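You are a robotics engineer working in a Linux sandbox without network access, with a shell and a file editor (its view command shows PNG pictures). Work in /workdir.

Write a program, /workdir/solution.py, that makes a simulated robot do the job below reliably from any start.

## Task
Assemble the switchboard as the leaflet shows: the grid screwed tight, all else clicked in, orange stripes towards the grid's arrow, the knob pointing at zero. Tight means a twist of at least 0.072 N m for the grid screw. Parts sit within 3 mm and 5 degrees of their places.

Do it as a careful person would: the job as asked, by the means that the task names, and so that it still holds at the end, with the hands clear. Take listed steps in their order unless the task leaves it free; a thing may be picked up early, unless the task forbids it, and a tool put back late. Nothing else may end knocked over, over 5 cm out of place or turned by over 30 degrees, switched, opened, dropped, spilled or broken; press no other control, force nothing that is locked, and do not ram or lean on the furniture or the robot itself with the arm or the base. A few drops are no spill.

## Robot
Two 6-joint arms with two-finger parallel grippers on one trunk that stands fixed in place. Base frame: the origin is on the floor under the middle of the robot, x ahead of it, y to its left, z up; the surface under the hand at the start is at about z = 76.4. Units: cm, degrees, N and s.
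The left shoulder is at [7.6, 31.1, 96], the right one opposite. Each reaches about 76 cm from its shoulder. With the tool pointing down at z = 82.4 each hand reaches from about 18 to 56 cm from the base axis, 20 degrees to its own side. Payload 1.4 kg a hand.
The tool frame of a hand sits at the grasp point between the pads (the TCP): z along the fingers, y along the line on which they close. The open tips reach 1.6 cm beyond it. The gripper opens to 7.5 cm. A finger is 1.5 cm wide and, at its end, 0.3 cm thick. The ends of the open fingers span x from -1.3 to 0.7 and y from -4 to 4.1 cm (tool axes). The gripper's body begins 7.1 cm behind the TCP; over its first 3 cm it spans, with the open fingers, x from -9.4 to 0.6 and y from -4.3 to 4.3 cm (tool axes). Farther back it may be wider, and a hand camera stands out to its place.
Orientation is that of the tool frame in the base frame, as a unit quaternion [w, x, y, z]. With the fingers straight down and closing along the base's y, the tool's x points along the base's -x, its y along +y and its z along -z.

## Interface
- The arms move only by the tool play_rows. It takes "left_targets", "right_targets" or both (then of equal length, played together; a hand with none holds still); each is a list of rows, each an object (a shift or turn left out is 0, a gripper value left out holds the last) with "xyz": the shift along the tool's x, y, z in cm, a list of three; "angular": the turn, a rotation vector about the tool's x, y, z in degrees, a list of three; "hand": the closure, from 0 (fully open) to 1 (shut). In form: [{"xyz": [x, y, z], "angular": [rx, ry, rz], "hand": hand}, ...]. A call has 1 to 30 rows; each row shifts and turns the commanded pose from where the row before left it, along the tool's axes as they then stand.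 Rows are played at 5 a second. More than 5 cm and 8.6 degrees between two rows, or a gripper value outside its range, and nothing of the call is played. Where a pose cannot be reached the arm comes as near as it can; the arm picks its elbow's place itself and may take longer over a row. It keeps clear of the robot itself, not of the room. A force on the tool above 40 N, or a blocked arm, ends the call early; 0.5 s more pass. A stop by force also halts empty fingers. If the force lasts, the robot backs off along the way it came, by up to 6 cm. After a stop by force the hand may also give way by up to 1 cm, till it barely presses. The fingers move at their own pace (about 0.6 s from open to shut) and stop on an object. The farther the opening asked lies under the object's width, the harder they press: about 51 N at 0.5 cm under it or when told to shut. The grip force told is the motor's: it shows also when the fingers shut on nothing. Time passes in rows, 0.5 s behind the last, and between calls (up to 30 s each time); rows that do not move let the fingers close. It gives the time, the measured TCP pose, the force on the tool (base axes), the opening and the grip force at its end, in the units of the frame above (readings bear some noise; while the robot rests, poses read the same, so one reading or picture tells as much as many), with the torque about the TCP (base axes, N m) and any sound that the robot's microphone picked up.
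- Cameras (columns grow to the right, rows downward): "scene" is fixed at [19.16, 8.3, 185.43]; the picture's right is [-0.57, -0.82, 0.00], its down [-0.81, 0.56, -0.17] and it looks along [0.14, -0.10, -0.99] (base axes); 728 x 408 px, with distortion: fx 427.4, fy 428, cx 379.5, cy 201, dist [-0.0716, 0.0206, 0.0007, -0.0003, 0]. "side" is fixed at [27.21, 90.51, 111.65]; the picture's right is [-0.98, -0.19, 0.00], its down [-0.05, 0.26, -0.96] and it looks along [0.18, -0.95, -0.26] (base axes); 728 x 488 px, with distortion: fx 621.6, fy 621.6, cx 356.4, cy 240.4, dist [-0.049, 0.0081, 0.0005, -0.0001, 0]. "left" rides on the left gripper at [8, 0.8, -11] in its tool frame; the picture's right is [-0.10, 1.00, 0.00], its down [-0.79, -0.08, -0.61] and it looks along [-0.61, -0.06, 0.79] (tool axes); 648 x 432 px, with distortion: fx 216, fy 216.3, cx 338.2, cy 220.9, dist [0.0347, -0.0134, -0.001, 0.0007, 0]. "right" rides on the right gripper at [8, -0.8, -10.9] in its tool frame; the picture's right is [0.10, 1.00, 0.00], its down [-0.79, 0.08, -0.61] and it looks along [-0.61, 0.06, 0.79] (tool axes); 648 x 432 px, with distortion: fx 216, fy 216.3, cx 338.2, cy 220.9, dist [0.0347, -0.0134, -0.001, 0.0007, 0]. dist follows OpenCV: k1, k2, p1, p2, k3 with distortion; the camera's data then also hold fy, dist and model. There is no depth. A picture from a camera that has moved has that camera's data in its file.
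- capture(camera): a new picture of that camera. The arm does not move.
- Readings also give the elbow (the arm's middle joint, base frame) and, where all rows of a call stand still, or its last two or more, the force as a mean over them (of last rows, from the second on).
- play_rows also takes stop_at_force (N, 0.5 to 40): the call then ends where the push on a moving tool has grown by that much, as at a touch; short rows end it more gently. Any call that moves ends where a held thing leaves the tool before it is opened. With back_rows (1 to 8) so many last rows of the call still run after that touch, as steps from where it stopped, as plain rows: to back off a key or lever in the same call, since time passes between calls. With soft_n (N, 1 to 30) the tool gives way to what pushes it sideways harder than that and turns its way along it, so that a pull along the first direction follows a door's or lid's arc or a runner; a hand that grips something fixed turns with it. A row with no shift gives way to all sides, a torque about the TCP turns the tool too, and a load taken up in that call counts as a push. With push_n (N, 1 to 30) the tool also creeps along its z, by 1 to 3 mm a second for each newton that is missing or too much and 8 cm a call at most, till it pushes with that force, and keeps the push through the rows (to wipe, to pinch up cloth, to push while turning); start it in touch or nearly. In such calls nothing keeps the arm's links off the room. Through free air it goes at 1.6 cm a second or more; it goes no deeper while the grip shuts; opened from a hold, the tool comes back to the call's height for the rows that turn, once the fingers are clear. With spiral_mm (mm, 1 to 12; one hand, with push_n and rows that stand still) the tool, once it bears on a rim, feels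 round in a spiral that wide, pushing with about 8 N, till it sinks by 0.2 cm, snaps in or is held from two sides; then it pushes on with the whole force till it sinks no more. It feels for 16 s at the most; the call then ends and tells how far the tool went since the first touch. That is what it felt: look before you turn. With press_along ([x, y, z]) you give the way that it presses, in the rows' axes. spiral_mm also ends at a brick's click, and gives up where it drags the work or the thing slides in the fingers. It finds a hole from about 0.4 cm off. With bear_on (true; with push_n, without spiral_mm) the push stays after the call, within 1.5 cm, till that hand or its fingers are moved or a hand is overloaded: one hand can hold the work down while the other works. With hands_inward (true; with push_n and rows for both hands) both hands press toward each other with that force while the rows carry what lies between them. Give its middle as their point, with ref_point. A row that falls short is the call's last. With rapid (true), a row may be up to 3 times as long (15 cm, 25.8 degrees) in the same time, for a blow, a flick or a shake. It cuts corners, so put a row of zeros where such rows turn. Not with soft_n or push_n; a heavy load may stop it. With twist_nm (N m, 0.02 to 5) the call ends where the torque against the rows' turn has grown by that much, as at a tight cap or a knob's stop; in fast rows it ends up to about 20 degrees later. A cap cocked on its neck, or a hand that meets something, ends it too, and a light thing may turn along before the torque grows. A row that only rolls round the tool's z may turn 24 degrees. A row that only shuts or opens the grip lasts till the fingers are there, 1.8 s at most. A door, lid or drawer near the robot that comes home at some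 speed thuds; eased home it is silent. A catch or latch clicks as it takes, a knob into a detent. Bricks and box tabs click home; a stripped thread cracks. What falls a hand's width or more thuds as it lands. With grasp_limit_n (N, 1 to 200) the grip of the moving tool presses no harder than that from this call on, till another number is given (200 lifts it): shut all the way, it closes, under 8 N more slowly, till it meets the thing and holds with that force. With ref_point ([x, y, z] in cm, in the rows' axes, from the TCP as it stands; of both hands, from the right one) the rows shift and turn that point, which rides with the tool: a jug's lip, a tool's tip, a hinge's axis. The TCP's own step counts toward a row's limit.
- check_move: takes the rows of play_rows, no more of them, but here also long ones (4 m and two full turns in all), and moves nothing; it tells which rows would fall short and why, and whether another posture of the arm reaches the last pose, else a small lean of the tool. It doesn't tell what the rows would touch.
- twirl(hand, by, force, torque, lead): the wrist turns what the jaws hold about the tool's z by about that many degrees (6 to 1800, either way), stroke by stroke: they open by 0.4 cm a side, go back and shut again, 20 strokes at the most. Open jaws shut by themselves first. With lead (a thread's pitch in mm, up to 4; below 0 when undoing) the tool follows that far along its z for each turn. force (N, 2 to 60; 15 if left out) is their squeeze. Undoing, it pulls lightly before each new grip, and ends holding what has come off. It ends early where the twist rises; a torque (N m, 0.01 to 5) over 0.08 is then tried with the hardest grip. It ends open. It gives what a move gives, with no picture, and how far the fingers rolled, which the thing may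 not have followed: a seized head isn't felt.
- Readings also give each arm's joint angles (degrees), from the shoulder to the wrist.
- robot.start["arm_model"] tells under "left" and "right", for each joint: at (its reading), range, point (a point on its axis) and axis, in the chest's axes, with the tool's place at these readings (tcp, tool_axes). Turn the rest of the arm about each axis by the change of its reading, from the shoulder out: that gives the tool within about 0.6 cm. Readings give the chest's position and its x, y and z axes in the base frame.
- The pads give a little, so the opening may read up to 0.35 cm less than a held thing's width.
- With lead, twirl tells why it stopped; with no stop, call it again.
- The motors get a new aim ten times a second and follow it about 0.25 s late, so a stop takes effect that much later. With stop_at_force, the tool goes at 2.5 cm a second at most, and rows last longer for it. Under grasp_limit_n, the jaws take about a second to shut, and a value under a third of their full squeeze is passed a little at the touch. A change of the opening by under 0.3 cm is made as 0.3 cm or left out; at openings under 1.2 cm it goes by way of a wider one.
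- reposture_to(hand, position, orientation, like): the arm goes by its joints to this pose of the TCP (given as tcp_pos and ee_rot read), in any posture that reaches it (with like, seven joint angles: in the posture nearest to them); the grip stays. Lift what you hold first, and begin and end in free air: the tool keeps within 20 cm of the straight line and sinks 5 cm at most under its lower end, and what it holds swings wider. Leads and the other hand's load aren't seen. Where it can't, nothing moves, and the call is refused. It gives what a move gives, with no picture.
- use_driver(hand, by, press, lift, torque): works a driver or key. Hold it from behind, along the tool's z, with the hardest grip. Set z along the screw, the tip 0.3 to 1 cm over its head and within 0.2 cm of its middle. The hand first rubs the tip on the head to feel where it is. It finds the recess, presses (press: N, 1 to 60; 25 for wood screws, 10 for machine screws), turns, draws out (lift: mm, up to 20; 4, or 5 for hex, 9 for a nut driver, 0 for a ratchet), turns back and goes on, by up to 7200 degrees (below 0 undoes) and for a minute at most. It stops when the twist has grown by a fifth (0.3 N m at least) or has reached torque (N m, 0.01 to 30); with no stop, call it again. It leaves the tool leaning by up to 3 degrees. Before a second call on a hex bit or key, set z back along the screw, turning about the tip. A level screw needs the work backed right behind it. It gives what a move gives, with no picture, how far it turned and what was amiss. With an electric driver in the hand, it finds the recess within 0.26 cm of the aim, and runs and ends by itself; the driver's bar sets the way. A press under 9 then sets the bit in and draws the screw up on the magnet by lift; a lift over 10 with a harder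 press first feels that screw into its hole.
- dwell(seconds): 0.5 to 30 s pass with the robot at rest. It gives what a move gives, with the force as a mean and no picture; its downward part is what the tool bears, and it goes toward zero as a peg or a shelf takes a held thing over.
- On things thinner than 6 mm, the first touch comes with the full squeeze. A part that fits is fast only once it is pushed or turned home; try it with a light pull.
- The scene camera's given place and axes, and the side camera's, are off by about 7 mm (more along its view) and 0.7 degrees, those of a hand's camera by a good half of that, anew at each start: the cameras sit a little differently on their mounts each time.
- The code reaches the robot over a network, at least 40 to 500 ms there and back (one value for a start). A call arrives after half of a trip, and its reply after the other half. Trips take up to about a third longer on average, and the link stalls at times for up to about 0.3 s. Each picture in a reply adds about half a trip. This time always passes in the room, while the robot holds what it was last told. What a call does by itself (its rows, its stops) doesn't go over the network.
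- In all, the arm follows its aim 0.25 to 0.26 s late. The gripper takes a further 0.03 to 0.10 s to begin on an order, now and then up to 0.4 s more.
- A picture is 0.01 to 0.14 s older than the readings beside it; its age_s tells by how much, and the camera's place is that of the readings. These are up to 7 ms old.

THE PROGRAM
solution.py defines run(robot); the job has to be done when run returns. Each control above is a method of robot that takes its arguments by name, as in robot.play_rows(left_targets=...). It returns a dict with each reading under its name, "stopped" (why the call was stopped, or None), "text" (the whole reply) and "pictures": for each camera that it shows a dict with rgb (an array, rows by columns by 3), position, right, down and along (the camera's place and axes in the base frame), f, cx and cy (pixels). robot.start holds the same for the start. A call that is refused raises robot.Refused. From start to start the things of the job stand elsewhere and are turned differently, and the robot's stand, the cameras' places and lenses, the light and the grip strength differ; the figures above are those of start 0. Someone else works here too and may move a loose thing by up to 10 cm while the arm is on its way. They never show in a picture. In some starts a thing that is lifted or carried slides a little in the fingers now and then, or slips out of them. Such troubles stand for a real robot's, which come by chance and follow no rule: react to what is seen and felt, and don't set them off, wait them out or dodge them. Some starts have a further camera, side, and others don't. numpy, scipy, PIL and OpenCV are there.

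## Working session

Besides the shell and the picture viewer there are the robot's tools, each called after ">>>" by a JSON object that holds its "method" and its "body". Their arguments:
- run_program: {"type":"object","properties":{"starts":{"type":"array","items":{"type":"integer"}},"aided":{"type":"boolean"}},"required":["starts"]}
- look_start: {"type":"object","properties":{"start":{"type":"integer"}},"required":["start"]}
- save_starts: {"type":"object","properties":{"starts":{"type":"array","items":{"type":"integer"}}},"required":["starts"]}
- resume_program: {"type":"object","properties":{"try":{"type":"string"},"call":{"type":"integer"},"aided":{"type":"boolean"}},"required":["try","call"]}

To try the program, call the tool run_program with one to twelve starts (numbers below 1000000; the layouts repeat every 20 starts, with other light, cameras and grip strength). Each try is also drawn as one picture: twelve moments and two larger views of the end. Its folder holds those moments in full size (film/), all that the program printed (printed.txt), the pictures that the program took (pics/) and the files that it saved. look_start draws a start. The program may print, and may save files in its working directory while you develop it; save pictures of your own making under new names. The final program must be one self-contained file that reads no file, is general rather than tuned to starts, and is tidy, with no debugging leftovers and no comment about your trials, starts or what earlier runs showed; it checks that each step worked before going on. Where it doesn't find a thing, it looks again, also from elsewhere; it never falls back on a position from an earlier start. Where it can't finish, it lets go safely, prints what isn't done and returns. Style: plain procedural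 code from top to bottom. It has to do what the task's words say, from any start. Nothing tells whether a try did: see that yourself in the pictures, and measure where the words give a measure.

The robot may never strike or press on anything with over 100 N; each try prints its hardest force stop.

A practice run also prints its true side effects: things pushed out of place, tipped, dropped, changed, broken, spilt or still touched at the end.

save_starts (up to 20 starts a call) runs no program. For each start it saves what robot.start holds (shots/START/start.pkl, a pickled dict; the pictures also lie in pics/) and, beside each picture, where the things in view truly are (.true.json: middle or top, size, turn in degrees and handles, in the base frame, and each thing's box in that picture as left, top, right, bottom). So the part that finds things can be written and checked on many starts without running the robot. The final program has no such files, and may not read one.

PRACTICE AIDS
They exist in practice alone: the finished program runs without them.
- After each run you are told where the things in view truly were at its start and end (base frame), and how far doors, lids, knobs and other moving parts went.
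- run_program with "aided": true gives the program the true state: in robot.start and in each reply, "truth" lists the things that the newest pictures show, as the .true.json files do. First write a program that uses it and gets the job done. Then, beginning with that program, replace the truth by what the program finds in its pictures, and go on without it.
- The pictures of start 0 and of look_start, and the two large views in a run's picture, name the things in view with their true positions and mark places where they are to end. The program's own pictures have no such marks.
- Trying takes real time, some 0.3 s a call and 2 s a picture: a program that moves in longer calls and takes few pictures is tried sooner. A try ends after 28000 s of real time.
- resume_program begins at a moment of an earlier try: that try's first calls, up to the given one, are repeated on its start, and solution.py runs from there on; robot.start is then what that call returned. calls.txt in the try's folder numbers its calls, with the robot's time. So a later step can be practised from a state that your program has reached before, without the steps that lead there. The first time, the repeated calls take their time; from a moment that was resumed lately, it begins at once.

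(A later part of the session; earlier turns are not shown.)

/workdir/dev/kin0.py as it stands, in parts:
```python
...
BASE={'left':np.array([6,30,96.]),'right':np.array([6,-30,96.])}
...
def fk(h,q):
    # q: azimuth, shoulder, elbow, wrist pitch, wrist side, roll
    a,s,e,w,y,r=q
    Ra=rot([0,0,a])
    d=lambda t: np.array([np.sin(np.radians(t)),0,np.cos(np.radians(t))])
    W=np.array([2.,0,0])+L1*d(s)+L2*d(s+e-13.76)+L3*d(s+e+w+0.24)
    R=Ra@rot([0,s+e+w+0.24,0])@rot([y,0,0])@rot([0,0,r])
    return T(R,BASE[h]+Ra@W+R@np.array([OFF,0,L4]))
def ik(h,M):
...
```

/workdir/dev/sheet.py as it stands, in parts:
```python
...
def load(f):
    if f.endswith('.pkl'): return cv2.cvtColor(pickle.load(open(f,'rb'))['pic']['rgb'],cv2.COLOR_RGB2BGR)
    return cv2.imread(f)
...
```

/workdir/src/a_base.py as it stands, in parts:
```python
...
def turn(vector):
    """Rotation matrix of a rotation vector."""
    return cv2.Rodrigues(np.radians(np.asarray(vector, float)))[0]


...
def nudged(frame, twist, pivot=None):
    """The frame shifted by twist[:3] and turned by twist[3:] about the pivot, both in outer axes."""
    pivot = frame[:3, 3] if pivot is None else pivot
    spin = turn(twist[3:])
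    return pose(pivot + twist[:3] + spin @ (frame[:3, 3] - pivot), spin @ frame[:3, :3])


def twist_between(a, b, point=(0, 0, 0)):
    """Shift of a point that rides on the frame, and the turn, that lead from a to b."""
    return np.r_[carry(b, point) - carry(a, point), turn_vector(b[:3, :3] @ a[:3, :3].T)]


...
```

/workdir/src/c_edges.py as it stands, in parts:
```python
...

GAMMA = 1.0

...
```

```bash
cd /workdir/dev; sed -i 's/^GAMMA = 1.0/GAMMA = 1.6/' ../src/c_edges.py; python3 - <<'E'
import re
s=open('/workdir/src/b_models.py').read()
new=dict(bl=0.6,blz=3.1,pr=0.65,pz0=1.6,ph=0.26,gt=0.52,hz=1.28,r0=1.86,r1=5.94,sy=6.4,dv=0.1,gh=0.335,a0=6.38,ay=0.75,mbx=2.0,mby=0.12,mbz=1.4,mz=2.7,my=1.24,pt=1.75,pr0=1.58,pr1=6.25,phx=0.7,phy=5.95,pth=0.4,pz2=2.62,rz1=3.27,rz0=2.73,ox0=1.2,oy=0.75,s0=1.05,s0r=0.37,s1x=-0.88,s1y=0.98,s1r=0.26,shz=3.6,sx0=1.68,sy1=2.22,kr=1.35,kz=1.4,k1=1.16,kw=0.11,st1=14.75,sty0=-11.0,sty1=-3.0,stz=0.55)
for k,v in new.items():
    s,n=re.subn(r'(?<![\w\'])'+k+r'=-?[\d.]+',f'{k}={v}',s); assert n==1,k
open('/workdir/src/b_models.py','w').write(s)
E
python3 t2.py | tail -12; cat > armfit.py <<'E'
from env import *
import kin0
from scipy.optimize import least_squares
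np.set_printoptions(suppress=True,linewidth=170,precision=2)
res=pickle.load(open('/workdir/v/res.pkl','rb'))
def torques(q):
    a,s,e,w,y,r=q; S=lambda t:np.sin(np.radians(t))
    M=kin0.fk('left',[0,s,e,w,y,r]); g=(M@[-4.39,0,-11,1])[:3]-kin0.BASE['left']
    x2=2; x3=x2+26.4*S(s); x4=x3+25.22*S(s+e-13.76); W=(M@[-4.39,0,-16.65,1])[:3]-kin0.BASE['left']
    ms=[(1.47,(x2+x3)/2),(0.98,(x3+x4)/2),(0.47,(x4+W[0])/2),(0.4,W[0]),(0.8,g[0])]
    t2=sum(m*(x-x2) for m,x in ms); t3=sum(m*(x-x3) for m,x in ms[1:]); t4=sum(m*(x-x4) for m,x in ms[2:])
    ax=turn((0,s+e+w,0))[:,0]; t5=np.cross(g-W,[0,0,-0.8])@ax
    return np.array([0,t2,t3,t4,t5,0])*0.0981
groups={}
for r in res:
    if r['q']>0.72 and r['n']>300: groups.setdefault((r['f'].split('/')[3],r['h']),[]).append(r)
for mode in ('off','off+flex','off+flex+back'):
  print(mode)
  for (run,h),R in groups.items():
    if len(R)<9: continue
    Q=[kin0.ik(h,r['tool']) for r in R]; R=[r for r,q in zip(R,Q) if q is not None]; Q=[q for q in Q if q is not None]
    TQ=[torques(q) for q in Q]
    dirs=[np.zeros(6)]+[np.tanh((Q[i]-Q[i-1])/2) for i in range(1,len(Q))]
    def resid(x,raw=False):
        out=[]
        for r,q,t,dr in zip(R,Q,TQ,dirs):
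            M=kin0.fk(h,q+x[:6]+x[12:18]*t+x[18:24]*dr); C=M@nudged(r['mount'],x[6:12])
            e=twist_between(C@inv(r['mount']),r['pose']@inv(r['mount']))
            out.append(e if raw else np.linalg.solve(np.linalg.cholesky(r['cov']+np.diag([.06**2]*3+[.15**2]*3)),e))
        if raw: return np.array(out)
        pr=np.r_[[2]*6,[.3]*3,[.3]*3,[1 if 'flex' in mode else 1e-4]*6,[1 if 'back' in mode else 1e-4]*6]
        return np.r_[np.concatenate(out),x/pr]
    x=least_squares(resid,np.zeros(24),loss='soft_l1').x; e=resid(x,True)
    print(run[4:],h[0],len(R),'off',x[:6],'mount',x[6:12],'flex',x[13:17],*(['back',x[18:]] if 'back' in mode else []),'rms',np.sqrt((e**2).mean(0)))
E
python3 armfit.py
```

```text
uns/004_start4/left11.pkl 198 0.83
ns/004_start4/right15.pkl 682 0.54
ns/006_start1/12right.pkl 539 0.48
ns/006_start1/13right.pkl 375 0.62
ns/006_start1/14right.pkl 362 0.63
ns/006_start1/15right.pkl 379 0.51
s/006_start10/16right.pkl 358 0.61
ns/006_start5/14right.pkl 367 0.38
ns/006_start5/30right.pkl 766 0.53
221
off
start18 l 10 off [-0.43  1.31 -0.95  0.99 -2.17  1.51] mount [-0.36  0.42  0.37  0.47  0.21 -0.03] flex [-0. -0.  0. -0.] rms [0.12 0.22 0.11 0.26 0.12 0.19]
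start4 l 11 off [ 0.46 -1.72  4.21 -5.67  2.5   1.39] mount [ 0.14 -0.03 -1.19  0.24 -0.59  0.04] flex [ 0.  0. -0.  0.] rms [0.21 0.27 0.14 0.15 0.12 0.12]
start1 r 11 off [-1.03  0.64 -0.93  1.59 -1.34 -1.06] mount [ 0.61 -0.15 -0.78 -0.4  -0.17  0.  ] flex [-0.  0.  0. -0.] rms [0.08 0.21 0.11 0.37 0.18 0.16]
start1 l 12 off [ 1.65  0.14 -0.17  0.51  2.53 -2.5 ] mount [-0.39 -0.03  0.12  0.39 -0.13 -0.03] flex [-0.  0.  0. -0.] rms [0.08 0.11 0.07 0.29 0.17 0.12]
start10 r 20 off [-0.8  -0.13  1.23 -1.68 -2.68 -4.04] mount [-0.14  0.05 -0.78 -0.35 -0.48 -0.05] flex [0. 0. 0. 0.] rms [0.07 0.09 0.04 0.22 0.21 0.14]
start10 l 12 off [-0.34 -0.41  1.44 -1.78 -0.34  0.99] mount [ 0.77  0.31 -1.14 -0.22 -0.41 -0.03] flex [ 0. -0.  0.  0.] rms [0.09 0.1  0.08 0.14 0.18 0.14]
start16 r 14 off [-0.41 -1.73  3.51 -4.58 -0.77 -0.03] mount [ 0.35 -0.17 -1.81  0.13  0.35  0.03] flex [ 0.  0. -0.  0.] rms [0.14 0.31 0.14 0.37 0.24 0.27]
start16 l 12 off [ 0.47  1.94 -1.24  1.42 -0.53  2.94] mount [-0.52  0.14 -0.6  -0.13 -0.2   0.  ] flex [-0.  0.  0. -0.] rms [0.09 0.21 0.15 0.26 0.19 0.3 ]
start19 r 14 off [-0.77  0.83 -0.93  1.33 -1.14 -3.48] mount [ 0.43  0.02  0.05 -0.14  0.63 -0.04] flex [ 0.  0.  0. -0.] rms [0.05 0.2  0.08 0.23 0.24 0.19]
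start19 l 12 off [ 0.01  0.86 -0.69  0.69 -0.68 -0.57] mount [-0.06  0.12 -0.18 -0.06  0.03 -0.04] flex [-0.  0.  0.  0.] rms [0.07 0.09 0.11 0.15 0.14 0.14]
start5 r 15 off [-0.27 -1.54  4.94 -6.82 -1.6  -5.7 ] mount [ 0.64 -0.03 -1.8   0.24 -0.51 -0.05] flex [ 0.  0.  0. -0.] rms [0.25 0.22 0.09 0.35 0.18 0.19]
start5 l 12 off [-0.94 -0.74  1.18 -1.6  -2.22 -2.17] mount [ 0.31 -0.23  0.02 -0.46  0.21  0.01] flex [0. 0. 0. 0.] rms [0.05 0.09 0.11 0.18 0.18 0.17]
start8 r 18 off [ 0.02  0.36 -0.33  0.46 -0.3  -1.56] mount [ 0.34  0.11 -0.27 -0.01  0.63 -0.05] flex [-0. -0. -0.  0.] rms [0.06 0.23 0.09 0.34 0.22 0.15]
start8 l 12 off [ 0.58  1.14 -0.88  1.25 -0.03 -0.3 ] mount [ 0.12  0.26 -0.15  0.23 -0.19 -0.05] flex [-0.  0.  0.  0.] rms [0.09 0.12 0.04 0.14 0.19 0.16]
off+flex
start18 l 10 off [-0.41  1.88 -0.81  1.12 -2.08  1.53] mount [-0.3   0.39  0.37  0.36  0.18 -0.03] flex [-0.04 -0.09  0.58 -0.66] rms [0.12 0.22 0.1  0.24 0.17 0.19]
start4 l 11 off [ 0.53 -3.91  4.49 -4.75  2.39  1.45] mount [ 0.09 -0.02 -0.69  0.38 -0.63  0.04] flex [ 0.16 -0.1  -0.17  0.62] rms [0.17 0.27 0.06 0.13 0.21 0.12]
start1 r 11 off [-1.06  0.88 -1.22  1.48 -1.44 -1.1 ] mount [ 0.6  -0.15 -0.78 -0.28 -0.15  0.  ] flex [-0.03  0.06  0.62 -0.62] rms [0.06 0.22 0.1  0.38 0.14 0.16]
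start1 l 12 off [ 1.7   0.47 -0.39  0.52  2.63 -2.45] mount [-0.38 -0.04  0.14  0.33 -0.1  -0.03] flex [-0.03  0.02  0.34 -0.96] rms [0.07 0.1  0.05 0.3  0.11 0.11]
start10 r 20 off [-0.82 -0.94  0.16 -1.06 -2.7  -4.06] mount [-0.15  0.02 -0.43 -0.39 -0.57 -0.05] flex [ 0.03  0.2  -0.01  2.28] rms [0.05 0.09 0.04 0.18 0.16 0.15]
start10 l 12 off [-0.35 -1.55  1.85 -1.56 -0.38  0.98] mount [ 0.77  0.28 -0.92 -0.25 -0.54 -0.03] flex [ 0.08 -0.08  0.27  1.95] rms [0.08 0.09 0.05 0.13 0.1  0.14]
start16 r 14 off [-0.42 -3.34  0.35 -3.41 -0.68 -0.05] mount [ 0.27 -0.21 -1.32  0.06  0.22  0.03] flex [ 0.11  0.63 -0.99  0.49] rms [0.09 0.27 0.11 0.39 0.28 0.27]
start16 l 12 off [ 0.44  2.44 -3.34  1.96 -0.5   2.93] mount [-0.48  0.17 -0.38 -0.22 -0.21  0.  ] flex [-0.06  0.31  0.27 -0.26] rms [0.09 0.19 0.1  0.24 0.09 0.3 ]
start19 r 14 off [-0.78  0.68 -1.14  1.55 -1.18 -3.49] mount [ 0.44  0.01  0.21 -0.14  0.51 -0.04] flex [-0.    0.02  0.45  0.02] rms [0.05 0.22 0.08 0.24 0.17 0.18]
start19 l 12 off [-0.03  1.41 -1.76  0.72 -0.69 -0.62] mount [-0.08  0.14 -0.17 -0.06 -0.   -0.05] flex [-0.06  0.19  0.13  0.34] rms [0.05 0.09 0.06 0.13 0.12 0.14]
start5 r 15 off [-0.3  -2.69  2.26 -5.76 -1.6  -5.73] mount [ 0.62 -0.06 -1.3   0.25 -0.59 -0.05] flex [ 0.04  0.53 -0.96 -0.73] rms [0.16 0.2  0.14 0.38 0.21 0.18]
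start5 l 12 off [-0.95 -1.77  0.48 -1.56 -2.31 -2.18] mount [ 0.26 -0.25  0.12 -0.39  0.22  0.02] flex [0.07 0.15 0.18 0.94] rms [0.06 0.07 0.06 0.13 0.18 0.17]
start8 r 18 off [ 0.08  0.45  0.17  0.73 -0.41 -1.53] mount [ 0.36  0.1  -0.17  0.05  0.35 -0.04] flex [-0.01 -0.14  0.44  6.27] rms [0.05 0.21 0.08 0.28 0.2  0.15]
start8 l 12 off [ 0.57  1.09 -0.67  1.49 -0.02 -0.3 ] mount [ 0.15  0.27  0.01  0.17 -0.26 -0.05] flex [ 0.   -0.1   0.56  0.63] rms [0.08 0.12 0.04 0.13 0.13 0.16]
off+flex+back
start18 l 10 off [-0.24  1.88 -0.51  1.22 -2.04  1.72] mount [-0.22  0.29  0.44  0.31  0.27 -0.02] flex [-0.04 -0.19  0.92 -0.22] back [-0.24 -0.01 -0.04  0.06  0.19 -0.08] rms [0.13 0.15 0.09 0.2  0.23 0.14]
start4 l 11 off [ 0.58 -3.67  4.73 -4.82  2.32  1.5 ] mount [ 0.07 -0.08 -0.72  0.43 -0.72  0.05] flex [ 0.14 -0.15 -0.12  0.4 ] back [-0.03 -0.05 -0.14 -0.01 -0.09  0.  ] rms [0.15 0.28 0.07 0.13 0.21 0.11]
start1 r 11 off [-0.97  0.79 -1.44  1.85 -1.49 -0.98] mount [ 0.66 -0.17 -0.65 -0.19 -0.13  0.01] flex [-0.03  0.05  0.43  0.17] back [-0.11  0.15  0.07 -0.12  0.14  0.06] rms [0.05 0.22 0.09 0.36 0.13 0.13]
start1 l 12 off [ 1.67  0.58 -0.15  0.43  2.58 -2.5 ] mount [-0.37 -0.04  0.1   0.35 -0.05 -0.03] flex [-0.04 -0.02  0.36 -0.76] back [ 0.   -0.01 -0.05  0.02  0.08  0.06] rms [0.06 0.11 0.05 0.27 0.11 0.1 ]
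start10 r 20 off [-0.82 -1.07  0.18 -1.   -2.68 -4.06] mount [-0.15  0.01 -0.4  -0.4  -0.57 -0.05] flex [0.04 0.19 0.01 1.72] back [-0.06 -0.02  0.01 -0.01 -0.01 -0.05] rms [0.05 0.08 0.04 0.19 0.16 0.12]
start10 l 12 off [-0.38 -1.85  2.12 -1.64 -0.36  0.99] mount [ 0.78  0.31 -0.94 -0.32 -0.48 -0.03] flex [ 0.1  -0.13  0.32  1.2 ] back [-0.07 -0.04 -0.01 -0.02 -0.11  0.02] rms [0.07 0.1  0.05 0.11 0.08 0.09]
start16 r 14 off [-0.3  -3.4  -0.06 -3.32 -0.63  0.05] mount [ 0.28 -0.23 -1.29  0.05  0.16  0.03] flex [ 0.11  0.71 -1.12  0.43] back [ 0.08 -0.06 -0.04 -0.1  -0.15 -0.24] rms [0.07 0.26 0.11 0.35 0.26 0.23]
start16 l 12 off [ 0.41  2.62 -3.88  2.26 -0.49  2.92] mount [-0.43  0.18 -0.28 -0.25 -0.19 -0.  ] flex [-0.08  0.36  0.15 -0.53] back [-0.2   0.09  0.05 -0.07  0.02  0.06] rms [0.08 0.14 0.1  0.24 0.1  0.22]
start19 r 14 off [-0.79  0.56 -1.64  1.7  -1.17 -3.5 ] mount [ 0.4   0.03  0.28 -0.13  0.48 -0.04] flex [0.   0.12 0.27 0.01] back [-0.13 -0.05 -0.03 -0.02 -0.06 -0.01] rms [0.06 0.19 0.08 0.23 0.16 0.11]
start19 l 12 off [-0.04  1.44 -1.97  0.68 -0.68 -0.62] mount [-0.1   0.15 -0.18 -0.08 -0.02 -0.05] flex [-0.07  0.24  0.22  0.18] back [-0.1   0.01  0.1   0.14 -0.06 -0.06] rms [0.05 0.06 0.04 0.14 0.1  0.14]
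start5 r 15 off [-0.31 -2.72  2.35 -5.74 -1.59 -5.72] mount [ 0.62 -0.05 -1.29  0.22 -0.6  -0.05] flex [ 0.04  0.51 -0.97 -0.61] back [ 0.04 -0.02 -0.01 -0.06  0.01 -0.12] rms [0.15 0.2  0.13 0.39 0.2  0.17]
start5 l 12 off [-0.97 -1.94  1.24 -1.81 -2.26 -2.21] mount [ 0.25 -0.22  0.04 -0.45  0.23  0.01] flex [0.09 0.04 0.33 0.36] back [-0.08 -0.16 -0.16 -0.05 -0.07 -0.04] rms [0.04 0.06 0.05 0.13 0.18 0.15]
start8 r 18 off [ 0.08  0.43 -0.43  0.62 -0.45 -1.57] mount [ 0.31  0.09 -0.19  0.05  0.43 -0.04] flex [-0.02  0.02  0.27  8.2 ] back [-0.11 -0.02  0.02 -0.01  0.22 -0.01] rms [0.05 0.17 0.07 0.24 0.2  0.17]
start8 l 12 off [ 0.5   0.63 -0.47  1.5   0.04 -0.33] mount [ 0.15  0.32 -0.01  0.07 -0.26 -0.05] flex [ 0.05 -0.16  0.51 -0.03] back [-0.13 -0.07 -0.01 -0.08 -0.13 -0.04] rms [0.04 0.07 0.05 0.14 0.12 0.12]
```

```bash
cd /workdir && ls -la . src dev && cat src/a_base.py
```

```text
.:
total 52
drwxr-xr-x  9 agent agent 4096 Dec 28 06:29 .
drwxr-xr-x 22 root  root  4096 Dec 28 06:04 ..
drwxr-xr-x  3 agent agent 4096 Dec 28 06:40 dev
drwxr-xr-x  2 agent agent 4096 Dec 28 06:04 pics
drwxr-xr-x 12 agent agent 4096 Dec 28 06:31 runs
drwxr-xr-x 42 agent agent 4096 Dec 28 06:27 shots
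-rw-r--r--  1 agent agent 2371 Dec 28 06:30 solution.py
drwxr-xr-x  2 agent agent 4096 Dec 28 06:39 src
drwxr-xr-x  3 agent agent 4096 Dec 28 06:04 start0
-rw-r--r--  1 agent agent  742 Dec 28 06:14 tab.py
-rw-r--r--  1 agent agent 1203 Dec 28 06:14 tab2.py
drwxr-xr-x  2 agent agent 4096 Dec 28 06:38 v

dev:
total 48
drwxr-xr-x 3 agent agent 4096 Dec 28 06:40 .
drwxr-xr-x 9 agent agent 4096 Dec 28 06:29 ..
drwxr-xr-x 2 agent agent 4096 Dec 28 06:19 __pycache__
-rw-r--r-- 1 agent agent 1975 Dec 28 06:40 armfit.py
-rw-r--r-- 1 agent agent 3067 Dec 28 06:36 ba.py
-rw-r--r-- 1 agent agent 2377 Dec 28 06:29 env.py
-rw-r--r-- 1 agent agent 3777 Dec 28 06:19 kin0.py
-rw-r--r-- 1 agent agent 1438 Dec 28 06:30 rect.py
-rw-r--r-- 1 agent agent 1308 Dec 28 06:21 sheet.py
-rw-r--r-- 1 agent agent 1542 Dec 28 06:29 t1.py
-rw-r--r-- 1 agent agent 1792 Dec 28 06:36 t2.py
-rw-r--r-- 1 agent agent  750 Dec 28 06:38 t3.py

src:
total 36
drwxr-xr-x 2 agent agent  4096 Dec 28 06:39 .
drwxr-xr-x 9 agent agent  4096 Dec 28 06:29 ..
-rw-r--r-- 1 agent agent  6717 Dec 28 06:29 a_base.py
-rw-r--r-- 1 agent agent  5292 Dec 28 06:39 b_models.py
-rw-r--r-- 1 agent agent 10528 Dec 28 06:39 c_edges.py
import itertools
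from types import SimpleNamespace as Record

import cv2
import numpy as np
from scipy.spatial import ConvexHull
from scipy.spatial.transform import Rotation

cv2.setNumThreads(1)
inv = np.linalg.inv
norm = np.linalg.norm
UP = np.array([0.0, 0.0, 1.0])


# ---------------------------------------------------------------- poses (cm and degrees)

def turn(vector):
    """Rotation matrix of a rotation vector."""
    return cv2.Rodrigues(np.radians(np.asarray(vector, float)))[0]


def turn_vector(matrix):
    return np.degrees(Rotation.from_matrix(matrix[:3, :3]).as_rotvec())


def pose(place=(0, 0, 0), axes=np.eye(3)):
    result = np.eye(4)
    result[:3, :3], result[:3, 3] = axes, place
    return result


def flat(x, y, z, yaw=0.0):
    return pose((x, y, z), turn((0, 0, yaw)))


def yaw_of(frame):
    return np.degrees(np.arctan2(frame[1, 0], frame[0, 0]))


def carry(frame, points):
    return np.asarray(points) @ frame[:3, :3].T + frame[:3, 3]


def shifted(frame, shift):
    return pose(frame[:3, 3] + shift, frame[:3, :3])


def nudged(frame, twist, pivot=None):
    """The frame shifted by twist[:3] and turned by twist[3:] about the pivot, both in outer axes."""
    pivot = frame[:3, 3] if pivot is None else pivot
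    spin = turn(twist[3:])
    return pose(pivot + twist[:3] + spin @ (frame[:3, 3] - pivot), spin @ frame[:3, :3])


def twist_between(a, b, point=(0, 0, 0)):
    """Shift of a point that rides on the frame, and the turn, that lead from a to b."""
    return np.r_[carry(b, point) - carry(a, point), turn_vector(b[:3, :3] @ a[:3, :3].T)]


def unit(vector):
    return vector / (norm(vector, axis=-1, keepdims=True) + 1e-12)


def angle_between(a, b):
    return np.degrees(np.arccos(np.clip(unit(np.asarray(a, float)) @ unit(np.asarray(b, float)), -1, 1)))


def wrap(angle, period=360.0):
    return (angle + period / 2) % period - period / 2


# ---------------------------------------------------------------- solids made of convex pieces

PAINTS = dict(cloth=(178, 155, 160), wood=(160, 122, 76), white=(200, 200, 196), grey=(135, 138, 140),
              slate=(66, 68, 70), black=(44, 45, 47), orange=(205, 90, 35), red=(170, 28, 32),
              gold=(176, 148, 84), brass=(150, 105, 25), steel=(115, 115, 115), yellow=(185, 150, 45),
              hole=(22, 22, 22), paper=(180, 178, 170), other=(100, 100, 100))
PAINT = {name: index for index, name in enumerate(PAINTS)}
COLOURS = np.log(np.array(list(PAINTS.values()), float))


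def piece(points, paint):
    """The convex hull of the points: its corners, face planes, edges and the faces beside each edge."""
    points = np.asarray(points, float)
    hull = ConvexHull(points)
    planes, face = np.unique(hull.equations.round(5) + 0.0, axis=0, return_inverse=True)
    edges, beside = [], []
    for a, neighbours in enumerate(hull.neighbors):
        for k, b in enumerate(neighbours):
            if a < b and face[a] != face[b]:
                start, end = points[np.delete(hull.simplices[a], k)]
                stops = np.linspace(start, end, 2 + int(norm(end - start) / 3))
                edges += list(zip(stops[:-1], stops[1:]))
                beside += [planes[[face[a], face[b]], :3]] * (len(stops) - 1)
    return Record(corners=points[hull.vertices], planes=planes, edges=np.array(edges), beside=np.array(beside),
                  paint=PAINT[paint])


def prism(outline, z0, z1, paint):
    return piece([(x, y, z) for x, y in outline for z in (z0, z1)], paint)


def block(x0, x1, y0, y1, z0, z1, paint):
    return prism(list(itertools.product((x0, x1), (y0, y1))), z0, z1, paint)


def slab(half_x, half_y, z0, z1, paint):
    return block(-half_x, half_x, -half_y, half_y, z0, z1, paint)


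def circle(x, y, radius, count=16):
    angles = np.arange(count) * 2 * np.pi / count
    radius = radius * (1 + (np.pi / count) ** 2 / 3)
    return np.c_[x + radius * np.cos(angles), y + radius * np.sin(angles)]


def disc(x, y, radius, z0, z1, paint, count=16):
    return prism(circle(x, y, radius, count), z0, z1, paint)


def rounded_bar(x0, x1, half_y, sign, inner_y, radius, z0, z1, paint):
    """The short side of a frame, with its two outer corners rounded."""
    arc = np.radians([0, 30, 60, 90])
    outline = [(x0, inner_y), (x1, inner_y)]
    for end, way in ((x0, -1), (x1, 1)):
        outline += [(end + way * radius * (np.cos(a) - 1), half_y + radius * (np.sin(a) - 1)) for a in arc]
    return prism([(x, sign * y) for x, y in outline], z0, z1, paint)


def solid(*pieces):
    corners = np.vstack([p.corners for p in pieces])
    low, high = corners.min(0), corners.max(0)
    counts = [len(p.planes) for p in pieces]
    return Record(pieces=pieces, corners=corners, low=low, high=high, middle=(low + high) / 2,
                  radius=norm(high - low) / 2, planes=np.vstack([p.planes for p in pieces]).astype(np.float32),
                  first=np.cumsum([0] + counts[:-1]), owner=np.repeat(np.arange(len(pieces)), counts),
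                  paints=np.array([p.paint for p in pieces]), edges=np.vstack([p.edges for p in pieces]),
                  beside=np.vstack([p.beside for p in pieces]))


def cast(bodies, eye, rays):
    """What each ray from the eye meets first: depth, index of the body, paint and surface normal."""
    depth, which = np.full(len(rays), np.inf), np.full(len(rays), -1)
    paint, normal = np.full(len(rays), PAINT["other"]), np.tile(UP, (len(rays), 1))
    for index, body in enumerate(bodies):
        shape, axes = body.shape, body.pose[:3, :3]
        origin, local = (eye - body.pose[:3, 3]) @ axes, rays @ axes + 1e-9
        a, b = (shape.low - origin) / local, (shape.high - origin) / local
        near, far = np.minimum(a, b).max(1), np.maximum(a, b).min(1)
        some = np.flatnonzero((near <= far) & (far > 0) & (near < depth))
        if not len(some):
            continue
        slope = shape.planes[:, :3] @ local[some].T.astype(np.float32) + np.float32(1e-12)
        reach = -(shape.planes[:, :3] @ origin + shape.planes[:, 3]).astype(np.float32)[:, None] / slope
        entries = np.where(slope < 0, reach, -np.inf)
        enter = np.maximum.reduceat(entries, shape.first)
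        leave = np.minimum.reduceat(np.where(slope < 0, np.inf, reach), shape.first)
        enter[(enter > leave) | (enter <= 0)] = np.inf
        met, nearest = enter.argmin(0), enter.min(0)
        hit = nearest < depth[some]
        plane = np.where(shape.owner[:, None] == met[hit], entries[:, hit], -np.inf).argmax(0)
        some = some[hit]
        depth[some], which[some], paint[some] = nearest[hit], index, shape.paints[met[hit]]
        normal[some] = shape.planes[plane, :3] @ axes.T
    return depth, which, paint, normal
```

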